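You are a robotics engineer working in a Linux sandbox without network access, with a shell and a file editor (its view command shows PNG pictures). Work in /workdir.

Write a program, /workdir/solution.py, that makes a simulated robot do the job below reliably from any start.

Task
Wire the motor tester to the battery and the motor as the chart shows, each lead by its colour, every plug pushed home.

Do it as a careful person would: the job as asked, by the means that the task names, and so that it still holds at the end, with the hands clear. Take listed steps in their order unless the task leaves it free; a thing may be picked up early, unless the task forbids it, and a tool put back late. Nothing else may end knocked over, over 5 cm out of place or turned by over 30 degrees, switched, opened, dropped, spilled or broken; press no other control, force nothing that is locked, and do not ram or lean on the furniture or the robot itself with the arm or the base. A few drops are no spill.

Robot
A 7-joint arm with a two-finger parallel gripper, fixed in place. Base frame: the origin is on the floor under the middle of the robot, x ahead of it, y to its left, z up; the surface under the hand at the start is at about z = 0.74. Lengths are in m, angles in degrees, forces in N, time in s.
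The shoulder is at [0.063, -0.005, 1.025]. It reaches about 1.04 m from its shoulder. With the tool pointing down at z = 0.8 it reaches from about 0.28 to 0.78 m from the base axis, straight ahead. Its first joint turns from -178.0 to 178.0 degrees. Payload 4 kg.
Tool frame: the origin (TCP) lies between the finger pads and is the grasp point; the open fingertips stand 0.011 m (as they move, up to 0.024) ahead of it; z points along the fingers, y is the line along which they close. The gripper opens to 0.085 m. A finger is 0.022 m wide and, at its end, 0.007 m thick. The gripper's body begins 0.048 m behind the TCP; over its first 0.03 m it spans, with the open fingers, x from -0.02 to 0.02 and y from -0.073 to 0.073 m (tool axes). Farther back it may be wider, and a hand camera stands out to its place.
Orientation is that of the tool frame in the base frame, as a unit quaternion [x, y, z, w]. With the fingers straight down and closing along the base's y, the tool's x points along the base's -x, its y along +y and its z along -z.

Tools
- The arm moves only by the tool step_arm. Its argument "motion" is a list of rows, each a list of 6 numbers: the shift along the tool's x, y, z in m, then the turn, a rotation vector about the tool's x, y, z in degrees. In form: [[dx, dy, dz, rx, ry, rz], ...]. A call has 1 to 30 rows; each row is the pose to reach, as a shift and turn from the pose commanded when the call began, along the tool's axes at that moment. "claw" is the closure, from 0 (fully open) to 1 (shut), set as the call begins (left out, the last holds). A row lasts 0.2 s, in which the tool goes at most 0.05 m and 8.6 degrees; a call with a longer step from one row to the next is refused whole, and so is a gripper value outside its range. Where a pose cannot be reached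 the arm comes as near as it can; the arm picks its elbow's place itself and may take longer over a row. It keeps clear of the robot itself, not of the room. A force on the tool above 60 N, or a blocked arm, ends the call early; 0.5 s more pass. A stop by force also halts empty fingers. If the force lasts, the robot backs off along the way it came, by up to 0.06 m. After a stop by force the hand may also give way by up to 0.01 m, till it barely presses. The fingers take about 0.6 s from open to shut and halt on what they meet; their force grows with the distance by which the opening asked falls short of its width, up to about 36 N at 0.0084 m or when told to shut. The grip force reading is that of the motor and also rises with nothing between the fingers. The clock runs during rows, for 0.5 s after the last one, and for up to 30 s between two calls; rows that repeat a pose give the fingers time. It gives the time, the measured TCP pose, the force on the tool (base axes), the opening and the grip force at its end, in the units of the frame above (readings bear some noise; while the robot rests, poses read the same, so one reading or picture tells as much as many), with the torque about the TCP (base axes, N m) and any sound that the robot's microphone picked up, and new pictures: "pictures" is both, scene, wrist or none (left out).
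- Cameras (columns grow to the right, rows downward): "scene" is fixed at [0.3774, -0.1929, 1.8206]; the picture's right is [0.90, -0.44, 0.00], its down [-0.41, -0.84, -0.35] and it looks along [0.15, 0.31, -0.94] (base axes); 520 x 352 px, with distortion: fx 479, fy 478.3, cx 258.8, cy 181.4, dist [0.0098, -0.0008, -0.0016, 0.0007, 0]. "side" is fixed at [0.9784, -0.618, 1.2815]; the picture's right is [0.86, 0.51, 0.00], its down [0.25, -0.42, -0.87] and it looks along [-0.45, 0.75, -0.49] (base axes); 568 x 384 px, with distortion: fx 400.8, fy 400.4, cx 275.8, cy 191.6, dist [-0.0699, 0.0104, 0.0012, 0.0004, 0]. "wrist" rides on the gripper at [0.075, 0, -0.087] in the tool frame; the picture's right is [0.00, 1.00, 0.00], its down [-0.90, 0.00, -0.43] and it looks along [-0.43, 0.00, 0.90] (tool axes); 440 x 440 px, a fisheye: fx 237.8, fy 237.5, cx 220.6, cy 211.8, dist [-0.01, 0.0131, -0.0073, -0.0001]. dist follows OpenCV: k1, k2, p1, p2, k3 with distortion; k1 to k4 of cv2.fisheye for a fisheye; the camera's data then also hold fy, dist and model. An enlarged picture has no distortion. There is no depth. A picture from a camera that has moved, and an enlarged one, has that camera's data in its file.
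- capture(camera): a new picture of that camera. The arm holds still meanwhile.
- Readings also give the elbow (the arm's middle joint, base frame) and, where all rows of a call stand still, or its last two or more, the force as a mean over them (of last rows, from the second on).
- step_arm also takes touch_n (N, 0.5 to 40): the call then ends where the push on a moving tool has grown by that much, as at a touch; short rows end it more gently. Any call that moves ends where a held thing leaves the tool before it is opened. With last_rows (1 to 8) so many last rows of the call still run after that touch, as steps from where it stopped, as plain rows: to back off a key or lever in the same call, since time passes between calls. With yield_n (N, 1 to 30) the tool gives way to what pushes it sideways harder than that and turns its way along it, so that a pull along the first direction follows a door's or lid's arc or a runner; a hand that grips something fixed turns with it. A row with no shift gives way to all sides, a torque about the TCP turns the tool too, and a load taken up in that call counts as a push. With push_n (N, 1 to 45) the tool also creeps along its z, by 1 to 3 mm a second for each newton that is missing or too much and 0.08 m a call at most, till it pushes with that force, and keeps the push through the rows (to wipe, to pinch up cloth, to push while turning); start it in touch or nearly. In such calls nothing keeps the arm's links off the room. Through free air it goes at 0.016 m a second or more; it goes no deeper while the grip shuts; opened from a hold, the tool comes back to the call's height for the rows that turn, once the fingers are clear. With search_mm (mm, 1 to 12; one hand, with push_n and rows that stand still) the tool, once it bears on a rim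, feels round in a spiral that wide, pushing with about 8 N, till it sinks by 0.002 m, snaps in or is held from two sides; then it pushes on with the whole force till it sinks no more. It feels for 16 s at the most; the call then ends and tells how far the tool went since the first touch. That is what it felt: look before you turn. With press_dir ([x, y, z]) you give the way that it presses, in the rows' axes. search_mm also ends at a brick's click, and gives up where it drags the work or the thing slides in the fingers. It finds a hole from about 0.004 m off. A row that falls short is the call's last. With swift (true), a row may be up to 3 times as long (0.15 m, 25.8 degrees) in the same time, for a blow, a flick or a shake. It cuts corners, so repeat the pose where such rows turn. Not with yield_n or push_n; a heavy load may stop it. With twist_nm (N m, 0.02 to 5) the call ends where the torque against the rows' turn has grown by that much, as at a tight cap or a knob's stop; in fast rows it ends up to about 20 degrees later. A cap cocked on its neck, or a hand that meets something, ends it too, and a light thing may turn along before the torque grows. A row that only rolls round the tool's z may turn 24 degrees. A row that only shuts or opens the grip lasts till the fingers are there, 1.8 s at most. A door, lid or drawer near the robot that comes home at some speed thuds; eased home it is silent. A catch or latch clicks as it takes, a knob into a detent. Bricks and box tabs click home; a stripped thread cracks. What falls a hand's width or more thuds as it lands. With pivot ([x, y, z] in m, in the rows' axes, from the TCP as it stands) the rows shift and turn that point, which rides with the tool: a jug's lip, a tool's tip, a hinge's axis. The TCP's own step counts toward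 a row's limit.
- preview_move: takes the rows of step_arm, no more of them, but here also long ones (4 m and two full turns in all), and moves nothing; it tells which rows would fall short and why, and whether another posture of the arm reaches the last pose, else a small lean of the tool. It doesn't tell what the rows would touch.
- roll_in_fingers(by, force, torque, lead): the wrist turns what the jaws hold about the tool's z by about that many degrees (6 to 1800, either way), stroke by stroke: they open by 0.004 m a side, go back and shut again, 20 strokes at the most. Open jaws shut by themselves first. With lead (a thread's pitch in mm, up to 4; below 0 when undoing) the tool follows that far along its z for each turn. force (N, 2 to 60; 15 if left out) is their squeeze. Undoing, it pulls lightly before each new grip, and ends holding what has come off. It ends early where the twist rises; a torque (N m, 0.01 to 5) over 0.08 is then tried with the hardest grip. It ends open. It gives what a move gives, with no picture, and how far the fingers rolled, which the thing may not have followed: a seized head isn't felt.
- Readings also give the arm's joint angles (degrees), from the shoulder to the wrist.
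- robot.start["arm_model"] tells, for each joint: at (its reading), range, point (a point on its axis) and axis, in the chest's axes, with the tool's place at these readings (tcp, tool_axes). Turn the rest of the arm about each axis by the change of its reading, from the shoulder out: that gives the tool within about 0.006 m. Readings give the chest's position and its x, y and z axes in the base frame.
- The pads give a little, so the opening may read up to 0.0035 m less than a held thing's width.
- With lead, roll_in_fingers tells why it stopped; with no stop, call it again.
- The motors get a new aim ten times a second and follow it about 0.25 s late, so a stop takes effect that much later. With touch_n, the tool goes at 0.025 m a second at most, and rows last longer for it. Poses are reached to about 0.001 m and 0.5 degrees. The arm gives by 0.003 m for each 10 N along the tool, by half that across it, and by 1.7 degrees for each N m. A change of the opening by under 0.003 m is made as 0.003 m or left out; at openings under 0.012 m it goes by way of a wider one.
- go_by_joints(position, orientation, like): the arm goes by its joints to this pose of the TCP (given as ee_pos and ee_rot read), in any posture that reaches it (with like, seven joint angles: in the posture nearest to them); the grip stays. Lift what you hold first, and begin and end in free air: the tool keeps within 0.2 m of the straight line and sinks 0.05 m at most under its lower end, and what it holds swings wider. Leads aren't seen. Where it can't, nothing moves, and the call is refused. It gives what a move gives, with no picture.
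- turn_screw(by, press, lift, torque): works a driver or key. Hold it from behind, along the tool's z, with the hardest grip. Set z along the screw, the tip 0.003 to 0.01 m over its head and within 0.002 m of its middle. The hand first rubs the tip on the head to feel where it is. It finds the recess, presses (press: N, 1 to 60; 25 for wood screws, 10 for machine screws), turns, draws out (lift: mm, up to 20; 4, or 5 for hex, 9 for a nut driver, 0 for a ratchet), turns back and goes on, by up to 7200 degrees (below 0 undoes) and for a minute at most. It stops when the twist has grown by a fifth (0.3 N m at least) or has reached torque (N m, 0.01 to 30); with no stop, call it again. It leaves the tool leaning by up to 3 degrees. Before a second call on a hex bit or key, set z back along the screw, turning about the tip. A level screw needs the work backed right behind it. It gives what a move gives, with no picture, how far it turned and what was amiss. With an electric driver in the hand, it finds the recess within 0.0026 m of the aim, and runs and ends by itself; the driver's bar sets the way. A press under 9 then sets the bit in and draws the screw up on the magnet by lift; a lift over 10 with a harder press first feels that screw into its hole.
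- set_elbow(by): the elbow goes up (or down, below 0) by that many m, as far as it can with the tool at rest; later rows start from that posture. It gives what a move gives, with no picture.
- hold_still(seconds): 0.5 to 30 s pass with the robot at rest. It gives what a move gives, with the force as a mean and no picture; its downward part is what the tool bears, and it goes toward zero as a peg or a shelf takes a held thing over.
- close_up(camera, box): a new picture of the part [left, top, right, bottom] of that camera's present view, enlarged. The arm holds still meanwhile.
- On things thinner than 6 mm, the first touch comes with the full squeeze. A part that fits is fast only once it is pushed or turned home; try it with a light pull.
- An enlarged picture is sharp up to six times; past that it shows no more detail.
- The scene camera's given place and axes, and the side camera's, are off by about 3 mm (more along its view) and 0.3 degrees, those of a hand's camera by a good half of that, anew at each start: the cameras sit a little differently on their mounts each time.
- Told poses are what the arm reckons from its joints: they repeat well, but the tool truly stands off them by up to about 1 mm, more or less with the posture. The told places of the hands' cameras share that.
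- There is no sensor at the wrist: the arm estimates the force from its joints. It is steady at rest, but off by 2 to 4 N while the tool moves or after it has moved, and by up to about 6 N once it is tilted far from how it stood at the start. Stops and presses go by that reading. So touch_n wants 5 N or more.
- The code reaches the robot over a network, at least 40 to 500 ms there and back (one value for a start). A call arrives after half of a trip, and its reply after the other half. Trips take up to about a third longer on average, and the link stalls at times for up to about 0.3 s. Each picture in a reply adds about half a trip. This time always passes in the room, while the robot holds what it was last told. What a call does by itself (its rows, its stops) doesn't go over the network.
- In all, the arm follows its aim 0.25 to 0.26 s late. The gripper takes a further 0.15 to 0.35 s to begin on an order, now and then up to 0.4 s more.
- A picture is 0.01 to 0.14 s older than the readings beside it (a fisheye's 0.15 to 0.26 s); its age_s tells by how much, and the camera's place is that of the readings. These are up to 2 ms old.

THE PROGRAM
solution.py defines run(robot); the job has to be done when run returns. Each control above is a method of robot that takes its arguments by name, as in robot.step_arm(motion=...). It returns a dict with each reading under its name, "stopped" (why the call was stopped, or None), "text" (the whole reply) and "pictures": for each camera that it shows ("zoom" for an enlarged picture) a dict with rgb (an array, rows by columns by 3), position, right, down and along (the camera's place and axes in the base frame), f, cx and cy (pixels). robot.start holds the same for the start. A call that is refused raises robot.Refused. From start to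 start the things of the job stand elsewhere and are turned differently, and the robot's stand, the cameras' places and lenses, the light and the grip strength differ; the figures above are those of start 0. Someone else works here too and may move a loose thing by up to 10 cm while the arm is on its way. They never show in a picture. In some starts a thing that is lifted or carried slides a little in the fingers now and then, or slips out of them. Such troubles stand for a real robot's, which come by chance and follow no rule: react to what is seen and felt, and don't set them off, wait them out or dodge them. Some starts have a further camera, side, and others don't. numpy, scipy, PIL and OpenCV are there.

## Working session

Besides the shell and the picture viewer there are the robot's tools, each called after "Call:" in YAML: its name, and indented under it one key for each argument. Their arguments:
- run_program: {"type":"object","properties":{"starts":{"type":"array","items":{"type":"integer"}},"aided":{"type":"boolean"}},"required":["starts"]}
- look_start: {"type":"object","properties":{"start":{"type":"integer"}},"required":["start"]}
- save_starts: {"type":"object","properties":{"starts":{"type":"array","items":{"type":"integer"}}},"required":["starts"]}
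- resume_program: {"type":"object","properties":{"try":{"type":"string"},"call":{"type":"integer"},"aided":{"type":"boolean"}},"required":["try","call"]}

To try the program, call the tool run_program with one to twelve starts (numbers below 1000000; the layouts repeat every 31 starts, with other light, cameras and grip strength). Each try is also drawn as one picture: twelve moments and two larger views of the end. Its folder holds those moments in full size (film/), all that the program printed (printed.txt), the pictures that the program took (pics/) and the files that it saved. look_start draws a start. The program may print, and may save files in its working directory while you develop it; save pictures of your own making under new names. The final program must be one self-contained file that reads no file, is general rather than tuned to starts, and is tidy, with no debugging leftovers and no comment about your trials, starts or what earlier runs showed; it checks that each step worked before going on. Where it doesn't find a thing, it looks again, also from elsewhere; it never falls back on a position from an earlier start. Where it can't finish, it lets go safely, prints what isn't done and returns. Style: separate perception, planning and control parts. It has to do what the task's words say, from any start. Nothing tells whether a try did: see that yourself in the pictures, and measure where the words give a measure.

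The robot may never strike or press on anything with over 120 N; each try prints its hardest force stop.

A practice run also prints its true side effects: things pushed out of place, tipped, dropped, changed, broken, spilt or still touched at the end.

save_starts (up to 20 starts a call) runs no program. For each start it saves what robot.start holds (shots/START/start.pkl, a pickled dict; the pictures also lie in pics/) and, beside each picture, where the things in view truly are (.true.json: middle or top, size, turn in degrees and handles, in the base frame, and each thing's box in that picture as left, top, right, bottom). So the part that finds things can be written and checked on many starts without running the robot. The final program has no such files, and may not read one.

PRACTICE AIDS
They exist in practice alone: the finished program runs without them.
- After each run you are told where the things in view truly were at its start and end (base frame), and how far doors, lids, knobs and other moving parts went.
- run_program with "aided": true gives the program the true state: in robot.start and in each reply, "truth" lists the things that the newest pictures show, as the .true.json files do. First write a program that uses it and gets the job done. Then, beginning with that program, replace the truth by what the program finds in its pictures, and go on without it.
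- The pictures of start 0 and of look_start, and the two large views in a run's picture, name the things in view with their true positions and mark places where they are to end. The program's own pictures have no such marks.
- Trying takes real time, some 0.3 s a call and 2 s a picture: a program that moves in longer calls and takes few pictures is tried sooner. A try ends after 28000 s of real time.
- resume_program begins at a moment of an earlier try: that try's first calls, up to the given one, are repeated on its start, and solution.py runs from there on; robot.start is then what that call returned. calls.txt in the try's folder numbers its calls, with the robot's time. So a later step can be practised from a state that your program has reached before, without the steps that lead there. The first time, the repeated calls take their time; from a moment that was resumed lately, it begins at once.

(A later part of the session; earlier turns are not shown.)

```bash
cd /workdir && wc -l src/*.py dev/*.py && cat src/00_head.py src/10_kin.py src/11_hand.py src/20_view.py
```

```text
   115 src/00_head.py
    62 src/10_kin.py
    37 src/11_hand.py
    60 src/20_view.py
   100 src/21_rings.py
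    36 src/22_bench.py
   210 src/23_plugs.py
    21 src/24_chart.py
    76 src/30_plan.py
   233 src/31_transfer.py
    72 src/40_control.py
   255 src/50_job.py
   320 dev/base.py
    29 dev/cam.py
    20 dev/e1.py
    30 dev/e2.py
    22 dev/e3.py
    35 dev/e4.py
     9 dev/e5.py
    80 dev/harness.py
    57 dev/lib0.py
    23 dev/off.py
    12 dev/sum.py
    42 dev/survey.py
    37 dev/survey2.py
    15 dev/t_ba.py
    23 dev/t_ba2.py
    17 dev/t_col.py
    15 dev/t_kin.py
    19 dev/t_pl.py
  2082 total
"""Wire the motor tester to the battery and to the motor, as the chart shows.

Parts: geometry and models, perception, planning, control, and the job itself.
Lengths are in metres and angles in degrees.
"""
import functools
import itertools
import math
from collections import Counter
from typing import NamedTuple

import cv2
import numpy as np
from scipy.optimize import least_squares
from scipy.spatial.transform import Rotation

MM = 0.001
UP = np.array([0.0, 0.0, 1.0])
TABLE = 0.74
COLOURS = ("red", "orange", "yellow", "blue", "black")

# A plug, measured along its axis from the front of its body.
PLUG_RADIUS = 5.7 * MM
PIN_LENGTH = 16 * MM
BODY_LENGTH = 27.5 * MM
SLEEVE_END = -36.5 * MM
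CABLE_RADIUS = 2 * MM

# The finger pads, in the tool frame, when nearly shut.
PAD_END = 23.5 * MM
PAD_HALF_WIDTH = 11 * MM
FULL_OPENING = 85 * MM

# The devices in their own frames (mm): x to the right, y to the back, z up from the table.
# "blocks" are boxes (x0, x1, y0, y1, height) that hold the device.
DEVICES = {
    "tester": dict(sockets=[(-82, 0, 34), (-47, 0, 34), (0, 0, 34), (35, 0, 34), (70, 0, 34)], inward=(0, 1, 0),
                   blocks=[(-104, 92, 0, 81, 62), (-119, 108, -2, 83, 5)]),
    "motor": dict(sockets=[(-35, 0, 34), (0, 0, 34), (35, 0, 34)], inward=(0, 1, 0),
                  blocks=[(-56, 56, 0, 31, 62), (-50, 42, 30, 77, 94), (-71, 71, -2, 79, 5)]),
    "battery": dict(sockets=[(-57, 0, 30), (57, 0, 30)], inward=(0, 0, -1),
                    blocks=[(-70, 70, -29, 21, 30), (-86, 86, -39, 32, 5)]),
}
RING_RADIUS = 7.5 * MM


class Trouble(Exception):
    """A step did not work."""


# ======================================================================================
# Geometry and models
# ======================================================================================

class Pose(NamedTuple):
    p: np.ndarray
    R: np.ndarray

    def apply(self, points):
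        return self.p + np.asarray(points) @ self.R.T

    def local(self, points):
        return (np.asarray(points) - self.p) @ self.R

    def shifted(self, by):
        return Pose(self.p + by, self.R)

    def then(self, other):
        return Pose(self.apply(other.p), self.R @ other.R)

    def inverse(self):
        return Pose(-self.p @ self.R, self.R.T)


def unit(v):
    return np.asarray(v, float) / np.linalg.norm(v, axis=-1, keepdims=True)


def level(heading):
    return np.array([math.cos(math.radians(heading)), math.sin(math.radians(heading)), 0.0])


def heading_of(v):
    return math.degrees(math.atan2(v[1], v[0]))


def wrap(angle):
    return (angle + 180) % 360 - 180


def on_table(x, y, heading, z):
    return Pose(np.array([x, y, z]), np.column_stack([level(heading), level(heading + 90), UP]))


def hand_axes(heading, tilt, lean=0.0):
    """Tool axes: camera side to the heading, fingertips tilted that way, then leaned sideways."""
    return Rotation.from_euler("ZXY", [heading, 180 + lean, tilt], degrees=True).as_matrix()


def turn_between(a, b):
    return Rotation.from_matrix(a.T @ b).as_rotvec(degrees=True)


def straight(a, b, step=0.03, turn=7.0):
    """Poses after a, up to b."""
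    w = turn_between(a.R, b.R)
    n = max(1, math.ceil(np.linalg.norm(b.p - a.p) / step), math.ceil(np.linalg.norm(w) / turn))
    return [Pose(a.p + (b.p - a.p) * k / n, a.R @ Rotation.from_rotvec(w * k / n, degrees=True).as_matrix())
            for k in range(1, n + 1)]


def grid(*axes):
    return np.array(list(itertools.product(*axes)), float)


class Kinematics:
    """Forward and inverse kinematics of the arm, for batches of postures (degrees)."""

    def __init__(self, start):
        model = start["arm_model"]
        chest = np.array(start["chest position"])
        axes = np.array(start["chest axes"]).T
        self.zero = np.array(model["at"])
        self.low, self.high = np.array(model["range"]).T
        self.points = chest + np.array(model["point"]) @ axes.T
        self.axes = np.array([unit(axes @ a) for a in model["axis"]])
        self.tcp = chest + axes @ model["tcp"]
        self.tool = axes @ np.array(model["tool_axes"]).T
        self.skew = np.array([np.cross(np.eye(3), a) for a in self.axes])

    def forward(self, q):
        """Tool position, tool axes, joint points and joint axes."""
        angle = np.radians(q - self.zero)[:, :, None, None]
        turns = np.eye(3) + np.sin(angle) * self.skew + (1 - np.cos(angle)) * (self.skew @ self.skew)
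        R, t = np.tile(np.eye(3), (len(q), 1, 1)), np.zeros((len(q), 3))
        points, axes = np.zeros((2, len(q), 7, 3))
        for j in range(7):
            points[:, j], axes[:, j] = R @ self.points[j] + t, R @ self.axes[j]
            R = R @ turns[:, j]
            t = points[:, j] - R @ self.points[j]
        return R @ self.tcp + t, R @ self.tool, points, axes

    def solve(self, q, p, R, rounds):
        """Least-motion steps to the pose; gives the postures and whether they reach it."""
        for k in range(rounds + 1):
            at, tool, points, axes = self.forward(q)
            error = np.hstack([p - at, 0.3 * Rotation.from_matrix(R @ tool.transpose(0, 2, 1)).as_rotvec()])
            if k == rounds:
                return q, np.linalg.norm(error, axis=1) < 0.002
            J = np.concatenate([np.cross(axes, at[:, None] - points), 0.3 * axes], axis=2)
            J *= np.clip(self.margin(q) / 20, 0.15, 1)[:, :, None]
            gram = J.transpose(0, 2, 1) @ J + 1e-4 * np.eye(6)
            step = np.degrees(J @ np.linalg.solve(gram, error[:, :, None]))[:, :, 0]
            step *= np.clip(self.margin(q) / 20, 0.15, 1)
            step /= np.maximum(1, np.abs(step).max(axis=1, keepdims=True) / 25)
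            q = np.clip(q + step, self.low, self.high)

    def drift(self, q, offsets):
        """What takes the hand from where the readings put it to where it is, if they are off by the offsets."""
        p, R, _, _ = self.forward(np.array([q + offsets, q]))
        return Pose(p[0], R[0]).then(Pose(p[1], R[1]).inverse())

    def margin(self, q):
        return np.minimum(q - self.low, self.high - q)

    def postures(self, p, R):
        """Postures that reach the pose, with the elbow and the wrist set in different ways."""
        azimuth = math.degrees(math.atan2(p[1], p[0] - self.points[0, 0]))
        seeds = np.array([[azimuth + 0.6 * swing, 40, swing, 90, roll, bend, spin]
                          for swing in (0, -35, 35, -70, 70)
                          for roll, bend in ((-0.7 * swing, 60), (math.copysign(180, swing) - 0.7 * swing, -60))
                          for spin in (-120, 0, 120)], float)
        q, reached = self.solve(np.clip(seeds, self.low + 10, self.high - 10), p, R, 25)
        q = q[reached]
        return q[[k for k in range(len(q)) if not (np.abs(q[:k] - q[k]).max(axis=1) < 15).any()]]


class Block(NamedTuple):
    """A box between two corners that are given in the frame of its pose."""
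    pose: Pose
    low: np.ndarray
    high: np.ndarray

    def distance(self, points):
        local = self.pose.local(points)
        gaps = np.maximum(self.low - local, local - self.high)
        return np.linalg.norm(np.maximum(gaps, 0), axis=-1) + np.minimum(gaps.max(axis=-1), 0)

    def corners(self):
        return self.pose.apply(grid(*zip(self.low, self.high)))


def block(pose, x0, x1, y0, y1, z0, z1):
    """A block with its bounds in mm."""
    return Block(pose, np.array([x0, y0, z0]) * MM, np.array([x1, y1, z1]) * MM)


def clearance(points, blocks):
    return min((b.distance(points).min() for b in blocks), default=math.inf)


@functools.cache
def hand_points(opening):
    """Points on the outside of the fingers, the gripper's body and the cameras, in the tool frame."""
    half, points = opening / MM / 2, []
    for z in (23.5, 19.5, 13, 7, 1, -5, -10, -15, -20, -28, -36, -46, -58, -70, -82):
        wide = np.interp(z, (-46, -36, -5, 1), (20, 14, 14, 11))
        outer = np.interp(z, (-82, -70, -20, -5, 19.5, 23.5), (45, 66, half + 33, half + 15, half + 14, half + 7))
        points.append(grid((-wide, 0, wide), (-outer, -half, half, outer), (z,)))
    points.append([[*(47 * level(angle)[:2]), z] for angle in range(0, 360, 30) for z in range(-95, -200, -25)])
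    points.append(grid((-57, -33), (-15, 0, 15), (-75, -98, -122)))
    points.append(grid((60, 79, 98), (-20, 0, 20), (-78, -100, -122)))
    points.append(grid((35, 58, 82), (-47, -24, 0, 24, 47), (-128, -152, -175)))
    return np.vstack(points) * MM
# ======================================================================================
# Perception
# ======================================================================================

class View:
    """A picture with its camera; the camera's frame has x to the right, y down, z ahead."""

    def __init__(self, picture, joints=None):
        self.joints = joints
        axes = np.column_stack([picture[key] for key in ("right", "down", "along")])
        self.rgb = np.asarray(picture["rgb"])
        self.pose = Pose(np.array(picture["position"], float), Rotation.from_matrix(axes).as_matrix())
        self.focal = np.array([picture["f"], picture.get("fy", picture["f"])], float)
        self.centre = np.array([picture["cx"], picture["cy"]], float)
        self.fisheye = picture["dist"] if picture.get("model") == "fisheye" else None

    def pixels(self, local):
        """Pixels of points that are given in the camera's frame."""
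        xy, z = local[..., :2], local[..., 2:]
        if self.fisheye is None:
            return self.centre + self.focal * xy / np.maximum(z, 1e-6)
        r = np.maximum(np.linalg.norm(xy, axis=-1, keepdims=True), 1e-9)
        angle = np.arctan2(r, z)
        return self.centre + self.focal * xy / r * angle * np.polyval([*self.fisheye[::-1], 1], angle ** 2)

    def project(self, points):
        return self.pixels(self.pose.local(points))

    def inside(self, pixels, border=1):
        return ((pixels >= border) & (pixels < np.array(self.rgb.shape[1::-1]) - 1 - border)).all(axis=-1)

    def on_plane(self, pixels, z):
        """Where the rays of an undistorted picture meet the level z."""
        xy = (np.asarray(pixels, float) - self.centre) / self.focal
        rays = np.concatenate([xy, np.ones_like(xy[..., :1])], axis=-1) @ self.pose.R.T
        return self.pose.p + rays * (z - self.pose.p[2]) / np.minimum(rays[..., 2:], -1e-6)

    def covered(self, blocks):
        """The mask of the pixels that the blocks hide."""
        mask = np.zeros(self.rgb.shape[:2], np.uint8)
        for corners in (b.corners() for b in blocks):
            if self.pose.local(corners)[:, 2].min() > 0.02:
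                cv2.fillConvexPoly(mask, cv2.convexHull(self.project(corners).round().astype(np.int32)), 1)
        return mask > 0


def sample(image, pixels):
    """Bilinear samples at pixels of any shape."""
    flat = np.asarray(pixels, np.float32).reshape(-1, 2)
    padded = np.zeros((-(-len(flat) // 1024) * 1024, 2), np.float32)
    padded[:len(flat)] = flat
    values = cv2.remap(image, padded.reshape(-1, 1024, 2), None, cv2.INTER_LINEAR, borderMode=cv2.BORDER_REPLICATE)
    return values.reshape(-1, *image.shape[2:])[:len(flat)].reshape(*np.shape(pixels)[:-1], *image.shape[2:])


def disc(radius):
    size = 2 * max(1, round(radius)) + 1
    return cv2.getStructuringElement(cv2.MORPH_ELLIPSE, (size, size))
```

```bash
cd /workdir && cat src/23_plugs.py
```

```text
# ---- Leads and plugs -------------------------------------------------------------------

HUES = {"red": -2, "orange": 29, "yellow": 78, "blue": -108}
LYING = TABLE + PLUG_RADIUS
FINGER_ROW = 0.06


class Plug(NamedTuple):
    """The middle of the front of a plug's body, the way its pin points, and how well that fits the pictures."""
    front: np.ndarray
    axis: np.ndarray
    match: float = 1.0

    def at(self, along):
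        return self.front + along * self.axis

    @property
    def middle(self):
        return self.at(-BODY_LENGTH / 2)

    @property
    def pitch(self):
        return math.degrees(math.asin(self.axis[2]))


def balanced(rgb):
    """The picture's colours in units of its plain, light background."""
    pixels = rgb[::3, ::3].reshape(-1, 3).astype(np.float32)
    high, low = pixels.max(axis=1), pixels.min(axis=1)
    plain = (low > 0.55 * high) & (high > 0.55 * np.percentile(high, 90))
    return rgb.astype(np.float32) / np.maximum(np.median(pixels[plain] if plain.any() else pixels, axis=0), 1)


def ramp(values, zero, one):
    return np.clip((values - zero) / (one - zero), 0, 1)


def shades(colours):
    """For each lead's colour, for the pins' gold and for any of them, how much each pixel shows it (0 to 1)."""
    colours = cv2.GaussianBlur(colours, (0, 0), 0.7)
    red, green, blue = np.moveaxis(colours, 2, 0)
    light = colours.max(axis=2)
    purity = np.hypot(red - green, green - blue) / (light + 0.15)
    hue = np.degrees(np.arctan2(green - blue, red - green))
    offsets = {name: np.abs(wrap(hue - value)) for name, value in HUES.items()}
    nearest = np.min(list(offsets.values()), axis=0)
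    coloured = ramp(purity, 0.16, 0.34)
    maps = {name: coloured * ramp(offset - nearest, 8, 0) for name, offset in offsets.items()}
    plain = ((light > 0.6) & (purity < 0.12)).astype(np.float32)
    size = (max(light.shape) // 4 | 1,) * 2
    background = (cv2.blur(light * plain, size) + 0.02) / (cv2.blur(plain, size) + 0.02)
    maps["black"] = ramp(light / background, 0.7, 0.5) * (1 - coloured)
    maps["gold"] = np.maximum(ramp(purity, 0.08, 0.2) * ramp(offsets["yellow"], 40, 25), ramp(light / background, 1.15, 1.3))
    maps["any"] = np.maximum(coloured, maps["black"])
    return {name: values.astype(np.float32) for name, values in maps.items()}


class Sight:
    """What a view shows of the leads."""

    def __init__(self, view, colours=None):
        self.view = view
        self.maps = shades(balanced(view.rgb) if colours is None else colours)

    def shows(self, name, points):
        pixels = self.view.project(points)
        return sample(self.maps[name], pixels) * self.view.inside(pixels)


def from_above(tiles, frame, half_size):
    """Joins pictures taken from one place into a sight straight down on the area round the frame's origin."""
    eye = tiles[0].pose.p
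    focal = (eye[2] - LYING) / (0.7 * MM)
    width, height = (2 * np.array(half_size) / (0.7 * MM)).astype(int)
    offset = frame.local(eye)[:2] * [1, -1] / (0.7 * MM)
    view = View(dict(rgb=np.ones((height, width, 3), np.float32), position=eye, right=frame.R[:, 0], down=-frame.R[:, 1],
                     along=-UP, f=focal, cx=width / 2 + offset[0], cy=height / 2 + offset[1]))
    points = view.on_plane(np.dstack(np.meshgrid(np.arange(width), np.arange(height))), LYING)
    for tile in sorted(tiles, key=lambda tile: tile.focal[0]):
        pixels = tile.project(points)
        inside = tile.inside(pixels, 2) & (pixels[..., 1] < tile.centre[1] + FINGER_ROW * tile.focal[1])
        view.rgb[inside] = sample(balanced(tile.rgb), pixels[inside])
    return Sight(view, view.rgb)


def plug_outline():
    """Points on a plug's outline: along, across (mm), the outward way, the depth of an end face, and the weight."""
    body = [(s, 5.9, 0, 1, 0, 1) for s in np.linspace(-25.5, -2, 7)]
    body += [(0, 3.4, 1, 0, 4.4, 0.8), (0, 4.6, 1, 0, 3.3, 0.8), (-27.5, 4.9, -1, 0, -3, 0.8)]
    body += [(-32, 3.2, 0, 1, 0, 0.7), (-35, 2.7, 0, 1, 0, 0.7), (-40, 2, 0, 1, 0, 0.5), (-44, 2, 0, 1, 0, 0.5)]
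    pin = [(s, 2, 0, 1, 0, 0.6) for s in (4, 7, 10, 13)] + [(16, 0.3, 1, 0, 0, 1.2)]
    return [np.vstack([half, np.array(half) * [1, -1, 1, -1, 1, 1]]) for half in (body, pin)]


BODY_OUTLINE, PIN_OUTLINE = plug_outline()


def outline_match(sight, colour, fronts, axes, gaps):
    """For each pose of a plug, the contrast (up to 1) across its outline, sampled at the gaps (mm) from it."""
    rays = unit(fronts - BODY_LENGTH / 2 * axes - sight.view.pose.p)
    across = np.cross(axes, rays)
    slant = np.abs((axes * rays).sum(axis=1)) / np.linalg.norm(across, axis=1)
    total = 0
    for name, outline in ((colour, BODY_OUTLINE), ("gold", PIN_OUTLINE)):
        s, y, out_s, out_y, depth, weight = outline.T
        for gap, sign in itertools.product(gaps, (-1, 1)):
            step = gap if sign > 0 else -np.minimum(gap, np.where(out_s, gap, np.abs(y) - 0.6))
            along = s + step * out_s + slant[:, None] * depth
            points = along[..., None] * axes[:, None] + (y + step * out_y)[:, None] * unit(across)[:, None]
            total = total - sign * sight.shows(name, fronts[:, None] + MM * points) @ weight
    return total / len(gaps) / (BODY_OUTLINE[:, 5].sum() + PIN_OUTLINE[:, 5].sum())


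def climb(score, start, steps, halvings):
    """The parameters with the best score near the start, and that score; score takes a batch."""
    moves = grid(*[(0, -step, step) if step else (0,) for step in steps])
    best = np.array(start, float)
    for _ in range(halvings + 1):
        for _ in range(12):
            values = score(best + moves)
            best = best + moves[values.argmax()]
            if values.argmax() == 0:
                break
        moves = moves / 2
    return best, values.max()


def plugs_of(x):
    """Fronts and axes from rows of the body's middle, its heading and its pitch."""
    heading, pitch = np.radians(x[:, 3:].T)
    axes = np.column_stack([np.cos(heading) * np.cos(pitch), np.sin(heading) * np.cos(pitch), np.sin(pitch)])
    return x[:, :3] + BODY_LENGTH / 2 * axes, axes


def thickness_of(sight, colour, devices):
    """How far (m) each pixel lies within a thing of that colour; devices and bulky things count as nothing."""
    view = sight.view
    solid = cv2.morphologyEx((sight.maps[colour] > 0.5).astype(np.uint8), cv2.MORPH_CLOSE, disc(1))
    solid[view.covered(devices)] = 0
    pixel = view.pose.local(view.on_plane(np.array(solid.shape[::-1]) / 2, LYING))[2] / view.focal[0]
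    thickness = cv2.distanceTransform(solid, cv2.DIST_L2, 5) * pixel
    off_bulk = cv2.distanceTransform((thickness < 12 * MM).astype(np.uint8), cv2.DIST_L2, 5) * pixel
    return thickness * (off_bulk > 18 * MM)


def spread_out(points, spacing):
    """Those of the points that are not within the spacing of an earlier one that is kept."""
    kept = []
    while len(points):
        kept.append(points[0])
        points = points[np.linalg.norm(points - points[0], axis=1) > spacing]
    return np.array(kept).reshape(-1, 3)


def find_plugs(sight, colour, devices):
    """The plugs of a colour that a sight shows off the devices, taken to lie flat; the best match comes first."""
    thickness = thickness_of(sight, colour, devices)
    rows, cols = np.nonzero(thickness > 3.6 * MM)
    pixels = np.column_stack([cols, rows])[np.argsort(-thickness[rows, cols])]
    seeds = spread_out(sight.view.on_plane(pixels, LYING), 3 * MM)[:500]
    x = np.array([[*seed, heading, 0] for seed in seeds for heading in range(0, 360, 10)]).reshape(-1, 5)

    def score(x):
        return outline_match(sight, colour, *plugs_of(x), gaps=(1.2, 2.6))

    values, found = outline_match(sight, colour, *plugs_of(x), gaps=(3,)) if len(x) else np.zeros(1), []
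    while values.max() > 0.3 and len(found) < 16:
        start = x[values.argmax()]
        values[(np.linalg.norm(x[:, :3] - start[:3], axis=1) < 8 * MM) & (np.abs(wrap(x[:, 3] - start[3])) < 45)] = 0
        best, match = climb(score, start, (2 * MM, 2 * MM, 0, 5, 0), 2)
        found.append(Plug(*np.concatenate(plugs_of(best[None])), match))
    return distinct([plug for plug in found if plug.match > 0.5])


def distinct(plugs):
    """The plugs by their match, without those that are a poorer sighting of another."""
    plugs = sorted(plugs, key=lambda plug: -plug.match)
    return [plug for k, plug in enumerate(plugs)
            if all(np.linalg.norm(plug.middle - other.middle) > 28 * MM for other in plugs[:k])]


def find_cable(sight, colour, devices):
    """Points on a lead's cable where it runs fairly straight, each with its heading."""
    thickness = thickness_of(sight, colour, devices)
    rows, cols = np.nonzero(thickness > 1.2 * MM)
    points = sight.view.on_plane(np.column_stack([cols, rows]), TABLE + CABLE_RADIUS)
    found = []
    for seed in spread_out(points, 8 * MM):
        near = points[np.linalg.norm(points - seed, axis=1) < 14 * MM]
        if len(near) > 10:
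            (across, along), ways = np.linalg.eigh(np.cov(near[:, :2].T))
            if across < (1.6 * MM) ** 2 and along > (7 * MM) ** 2:
                found.append((near.mean(axis=0), heading_of(ways[:, 1])))
    return found


def fit_plug(sights, colour, plug):
    """The plug's pose in space from sights that were taken from different places."""
    def score(gaps):
        return lambda x: np.mean([outline_match(sight, colour, *plugs_of(x), gaps) for sight in sights], axis=0)

    start = [*plug.middle, heading_of(plug.axis), plug.pitch]
    rough, _ = climb(score((1.2, 2.6)), start, (1.5 * MM, 1.5 * MM, 4 * MM, 4, 8), 1)
    free, match = climb(score((0.4, 0.9, 1.6)), rough, (0.5 * MM, 0.5 * MM, 1.5 * MM, 1.5, 4), 2)
    if free[2] < LYING + 1.5 * MM:
        flat = [*free[:2], LYING, free[3], 0]
        free, match = climb(score((0.4, 0.9, 1.6)), flat, (0.5 * MM, 0.5 * MM, 0, 1.5, 0), 2)
    return Plug(*np.concatenate(plugs_of(free[None])), match)
```

```bash
cd /workdir && cat src/30_plan.py src/31_transfer.py
```

```text
# ======================================================================================
# Planning
# ======================================================================================

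TRAVEL_HEIGHT = TABLE + 0.29
WRIST_BACK = 0.285
WRIST_REACH = 0.68
POLE = np.array([-0.08, 0.0])


class Route(NamedTuple):
    """The way to a goal: by the joints to a pose high over the table, and from there straight down."""
    high: Pose
    posture: np.ndarray
    goal: Pose
    cost: float


class Reach:
    """Finds postures and routes for the arm."""

    def __init__(self, kinematics):
        self.kinematics = kinematics
        self.shoulder = kinematics.points[1] * [1, 0, 1]

    def high_pose(self, pose):
        """The pose over this one from which the arm can swing without meeting anything."""
        p = np.array([*pose.p[:2], max(pose.p[2], TRAVEL_HEIGHT)])
        for _ in range(round((p[2] - pose.p[2]) / 0.01)):
            wrist = p - WRIST_BACK * pose.R[:, 2] - self.shoulder
            if np.linalg.norm(wrist) > WRIST_REACH:
                p -= 0.01 * unit(wrist * [1, 1, 0])
        return Pose(p, pose.R)

    def ease(self, q):
        """How far the postures are from the joints' limits, the stand's pole and the table (about degrees)."""
        elbow = self.kinematics.forward(q)[2][:, 3]
        return np.min([self.kinematics.margin(q).min(axis=1),
                       300 * (np.linalg.norm(elbow[:, :2] - POLE, axis=1) - 0.13),
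                       100 * (elbow[:, 2] - TABLE - 0.2)], axis=0)

    def follow(self, q, poses):
        """The postures at the end of a path, and their least ease on the way."""
        least = self.ease(q)
        for pose in poses:
            q, reached = self.kinematics.solve(q, *pose, rounds=2)
            least = np.where(reached, np.minimum(least, self.ease(q)), -math.inf)
        return q, least

    def routes(self, now, goal, onward=()):
        """Routes to the goal in postures that can go on along the onward poses."""
        q, high = self.kinematics.postures(*goal), self.high_pose(goal)
        if not len(q):
            return []
        top, ease = self.follow(q, straight(goal, high, step=0.05))
        ease = np.minimum(ease, self.follow(q, onward)[1])
        costs = np.maximum(0, 20 - ease) + 0.03 * np.abs(top - now).max(axis=1) + 0.03 * np.abs(q[:, 2])
        return [Route(high, top[k], goal, costs[k]) for k in np.flatnonzero(ease > 4)]


def plan_view(reach, now, mount, eye, target, heading):
    """Routes that bring the camera to about the eye, with its side of the hand to about the heading."""
    routes = []
    for inward in (0.0, 0.06, -0.06, 0.12, 0.18):
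        place = eye - inward * unit(eye * [1, 1, 0])
        ray = target - place
        for turn in (0, 15, -15, 30, -30):
            slant = math.degrees(math.atan2(ray @ level(heading + turn), -ray[2]))
            axes = hand_axes(heading + turn, np.clip(0, slant - 5, slant + 20))
            routes += [route._replace(cost=route.cost + 0.1 * abs(turn) + 100 * abs(inward))
                       for route in reach.routes(now, Pose(place - axes @ mount.p, axes))]
        if len(routes) > 5 and min(route.cost for route in routes) < 15:
            break
    return routes


class Socket(NamedTuple):
    device: str
    seat: Plug

    @property
    def upright(self):
        return self.seat.pitch < -45


class Bench:
    """The devices, the chart behind them, and the plugs that are seated."""

    def __init__(self, poses):
        self.frame = poses["tester"]
        self.facing = heading_of(self.frame.R[:, 1])
        self.devices = [block(pose, *b[:4], 0, b[4]) for name, pose in poses.items() for b in DEVICES[name]["blocks"]]
        self.chart = self.frame.then(Pose(np.array([0, 0.09, 0]), Rotation.from_euler("x", -36, degrees=True).as_matrix()))
        self.sockets = [Socket(name, Plug(poses[name].apply(place), poses[name].R @ DEVICES[name]["inward"]))
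                        for name in ("battery", "tester", "motor") for place in socket_places(name)]
        self.seated = {}

    def seated_blocks(self):
        seats = [self.sockets[k].seat for k in self.seated]
        return [block(Pose(s.front, hand_axes(heading_of(s.axis), s.pitch)), -48, 0, -6.5, 6.5, -6.5, 6.5) for s in seats]

    def obstacles(self):
        return self.devices + self.seated_blocks() + [block(self.chart, -330, 330, -12, 200, 0, 340)]

    def anchor(self, colour):
        """The socket that holds one end of the lead, or None."""
        return next((self.sockets[k] for k, seated in self.seated.items() if seated == colour), None)


class Grip(NamedTuple):
    """How a plug is taken: the hand's tilt, its opening, and how far the pads reach below the plug's axis."""
    tilt: float
    opening: float
    sink: float

    def tool(self):
        """The tool's pose in the plug's frame: origin at the body's front, x along the pin, z down."""
        sin, cos = math.sin(math.radians(self.tilt)), math.cos(math.radians(self.tilt))
        p = [-SETBACK - PAD_HALF_WIDTH * cos - PAD_END * sin, 0, self.sink - PAD_HALF_WIDTH * sin - PAD_END * cos]
        return Pose(np.array(p), Rotation.from_euler("y", self.tilt, degrees=True).as_matrix())


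SETBACK = 4 * MM
CARRY_HEIGHT = TABLE + 0.085
LEAD_SPAN = 0.25
PLUG_POINTS = MM * np.vstack([grid((0, -14, -28, -36), (-6, 6), (-6, 6)), [[8, 0, 0], [16, 0, 0]]])


def frame_of(state):
    """A plug's frame from its state: the place of its front, its heading, pitch and roll."""
    return Pose(state[:3], hand_axes(*state[3:]))


def between(a, b):
    """States after a, up to b, in steps that the arm makes in a row."""
    n = max(1, math.ceil(np.linalg.norm(b[:3] - a[:3]) / 0.02), math.ceil(np.linalg.norm(b[3:] - a[3:]) / 6))
    return list(np.linspace(a, b, n + 1)[1:])


def clutter(sights, colour, frame, grip):
    """How much of the table under the fingers, and of the plug itself, other leads cover (0 to 1)."""
    half = grip.opening / 2 / MM
    tool = frame.then(grip.tool())
    sides = grid(np.arange(-11, 12, 2), (-1, 1), (7.6, half, half + 2.5, half + 5, half + 7.5, half + 11))
    tips = tool.apply(MM * np.column_stack([sides[:, 0], sides[:, 1] * sides[:, 2], np.full(len(sides), PAD_END / MM)]))
    tips[:, 2] = TABLE + 2 * CABLE_RADIUS
    body = frame.apply(MM * grid(np.arange(-36, 0, 2), (-1.5, 1.5), (-3,)))
    others = [name for name in COLOURS if name != colour]
    return np.mean([sight.shows("any", tips).mean() + sum(sight.shows(name, body).mean() for name in others)
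                    for sight in sights])


def hand_clearance(poses, opening, obstacles):
    return clearance(np.concatenate([pose.apply(hand_points(opening)) for pose in poses]), obstacles)


class Transfer(NamedTuple):
    """A way to take a plug to a socket; the states are those of the plug."""
    grip: Grip
    lying: np.ndarray
    carry: list
    seat: np.ndarray
    cost: float

    def tool(self, state):
        return frame_of(state).then(self.grip.tool())

    def lookouts(self):
        """Two poses over the plug, from which the camera sees it from its left and from its right."""
        axes = hand_axes(self.lying[3], min(self.grip.tilt, 25))
        middle = frame_of(self.lying).apply([-BODY_LENGTH / 2, 0, 0])
        return [Pose(middle - axes @ [0.024, side, 0.127], axes) for side in (-0.04, 0.04)]

    def approach(self, start):
        grasp = self.tool(self.lying)
        above = grasp.shifted(0.075 * UP)
        return straight(start, above) + straight(above, grasp)

    def path(self, start):
        """All the poses of the tool from the start on."""
        return self.approach(start) + [self.tool(state) for state in (*self.carry, self.seat)]


def grips_for(plug, colour, sights, obstacles, tilts):
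    """The grips that the devices leave room for, each with its cost."""
    frame = Pose(plug.front, hand_axes(heading_of(plug.axis), plug.pitch))
    found = []
    for tilt, tilt_cost in tilts:
        options = []
        for opening, opening_cost in ((20 * MM, 0), (16 * MM, 3)):
            grip = Grip(tilt, opening, 4.7 * MM)
            lowest = frame.then(grip.tool()).apply(hand_points(opening))[:, 2].min()
            grip = grip._replace(sink=grip.sink - max(0, TABLE + 0.8 * MM - lowest))
            grasp = frame.then(grip.tool())
            room = hand_clearance([grasp.shifted(height * UP) for height in (0, 0.02, 0.045, 0.075)], opening, obstacles)
            if room > 2 * MM:
                cost = tilt_cost + opening_cost + max(0, 6 - room / MM) + 200 * clutter(sights, colour, frame, grip)
                options.append((cost, grip))
        found += sorted(options)[:1]
    return found


def carry_states(lying, seat, height, slack):
    """The plug's way from the table, lifted by way of the slack, to where its pin is about to enter."""
    axis = frame_of(seat).R[:, 0]
    lifted, over, level_with = lying.copy(), seat.copy(), seat.copy()
    lifted[:3] = [*(lying[:2] + slack[:2]), max(height, lying[2] + 0.02)]
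    over[:3] = [*(seat[:3] - (PIN_LENGTH + 10 * MM) * axis)[:2], height]
    level_with[:3] -= (PIN_LENGTH + 8 * MM) * axis
    return between(lying, lifted) + between(lifted, over) + between(over, level_with)


def plan_transfers(bench, colour, plug, sights, socket, far_end):
    """Ways, the best first, to take a plug to a socket without a twist in its lead, whose far end is given."""
    obstacles, anchor = bench.obstacles(), bench.anchor(colour)
    if socket.upright:
        tilts = ((45, 0), (35, 4), (55, 4))
        ends = [(bench.facing + turn, -90, 0, abs(turn - 135) / 15) for turn in range(60, 271, 30)]
    else:
        tilts = ((10, 0), (25, 3), (40, 8))
        ends = [(heading_of(socket.seat.axis), 0, roll, abs(roll) / 3) for roll in (0, -15, 15)]
    chord = heading_of(plug.front - far_end)
    lying = np.array([*plug.front, chord + wrap(heading_of(plug.axis) - chord), plug.pitch, 0])
    chord += wrap(heading_of(socket.seat.front - far_end) - chord)
    slack = 0.02 * unit(far_end - plug.front) * (anchor is not None)
    transfers = []
    for grip_cost, grip in grips_for(plug, colour, sights, obstacles, tilts):
        for heading, pitch, roll, end_cost in ends:
            seat = np.array([*socket.seat.front, chord + wrap(heading - chord), pitch, roll])
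            for height in CARRY_HEIGHT + np.array([0, 0.04]):
                transfer = Transfer(grip, lying, carry_states(lying, seat, height, slack), seat, grip_cost + end_cost)
                held = np.concatenate([frame_of(state).apply(PLUG_POINTS) for state in transfer.carry[3:]])
                if (clearance(held, obstacles) > 4 * MM
                        and hand_clearance(map(transfer.tool, transfer.carry), 12 * MM, obstacles) > 2 * MM
                        and hand_clearance([transfer.tool(seat)], grip.opening, obstacles) > 1.5 * MM):
                    transfers.append(transfer)
                    break
    return sorted(transfers, key=lambda transfer: transfer.cost)


class Drag(NamedTuple):
    """A way to take a lead by its cable and lay it down elsewhere."""
    grasp: Pose
    shift: np.ndarray
    cost: float

    def above(self):
        return self.grasp.shifted(0.08 * UP)

    def carry(self):
        lifted, end = self.grasp.shifted(0.06 * UP), self.grasp.shifted(self.shift + 6 * MM * UP)
        over = lifted.shifted(self.shift)
        return straight(self.grasp, lifted, 0.02) + straight(lifted, over, 0.02) + straight(over, end, 0.02)

    def path(self):
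        return straight(self.above(), self.grasp) + self.carry()


CABLE_OPENING = 16 * MM


def crowding(sights, bench, colour, place):
    """How bad a place on the table is for a plug to lie: near the devices or the edge, or among other leads."""
    x, y, _ = bench.frame.local(place)
    around = place + MM * grid(np.arange(-36, 37, 3), np.arange(-36, 37, 3), (0,))
    others = max(sum(sight.shows(name, around).mean() for name in COLOURS if name != colour) for sight in sights)
    return 200 * others + 500 * (max(0, y + 0.11) + max(0, -0.24 - y) + max(0, abs(x) - 0.36))


def plan_drags(bench, colour, sights, cable, target):
    """Ways, the best first, to bring the end of a lead that lies at the target into the open."""
    obstacles, anchor = bench.obstacles(), bench.anchor(colour)
    shifts = grid(np.arange(-0.12, 0.13, 0.03), np.arange(-0.21, 0.1, 0.03), (0,)) @ bench.frame.R.T
    shifts = shifts[np.linalg.norm(shifts, axis=1) > 0.04]
    costs = np.array([crowding(sights, bench, colour, target + shift) + 40 * np.linalg.norm(shift) for shift in shifts])
    drags = []
    for point, heading in cable:
        distance = np.linalg.norm(point - target)
        allowed = bench.frame.local(point + shifts)[:, 1] > -0.29
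        if anchor is not None:
            root = anchor.seat.at(SLEEVE_END)
            length = max(np.linalg.norm(point - root), LEAD_SPAN - 1.1 * distance)
            allowed &= np.linalg.norm(point + shifts + 0.06 * UP - root, axis=1) < length
        for turn in (0, 180):
            frame = Pose(point + (SETBACK + PAD_HALF_WIDTH) * level(heading + turn), hand_axes(heading + turn, 0))
            grip = Grip(0, CABLE_OPENING, CABLE_RADIUS - 0.4 * MM)
            grasp = frame.then(grip.tool())
            if not allowed.any() or hand_clearance([grasp, grasp.shifted(0.03 * UP)], CABLE_OPENING, obstacles) < 2 * MM:
                continue
            best = np.where(allowed, costs, math.inf).argmin()
            cost = costs[best] + 200 * abs(distance - 0.045) + 200 * clutter(sights, colour, frame, grip)
            drags.append(Drag(grasp, shifts[best], cost))
    drags.sort(key=lambda drag: drag.cost)
    return [drag for drag in drags[:16] if hand_clearance(drag.path(), CABLE_OPENING, obstacles) > 2 * MM]


def plan_order(wiring, sockets, depth):
    """The order of the sockets, such that no lead is in the way of a later plug.

    Leads between front sockets come first, the nearest to the devices before the others. The arches up to the
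    battery come last, the inner one before the outer one.
    """
    arched = [wiring[k] for k, socket in enumerate(sockets) if socket.upright]
    flat = sorted((colour for colour in COLOURS if colour not in arched), key=depth)
    order = [k for colour in flat for k in range(len(sockets)) if wiring[k] == colour]
    order += [k for k, socket in enumerate(sockets) if wiring[k] in arched and not socket.upright]
    return order + [k for k, socket in enumerate(sockets) if socket.upright][::-1]
```

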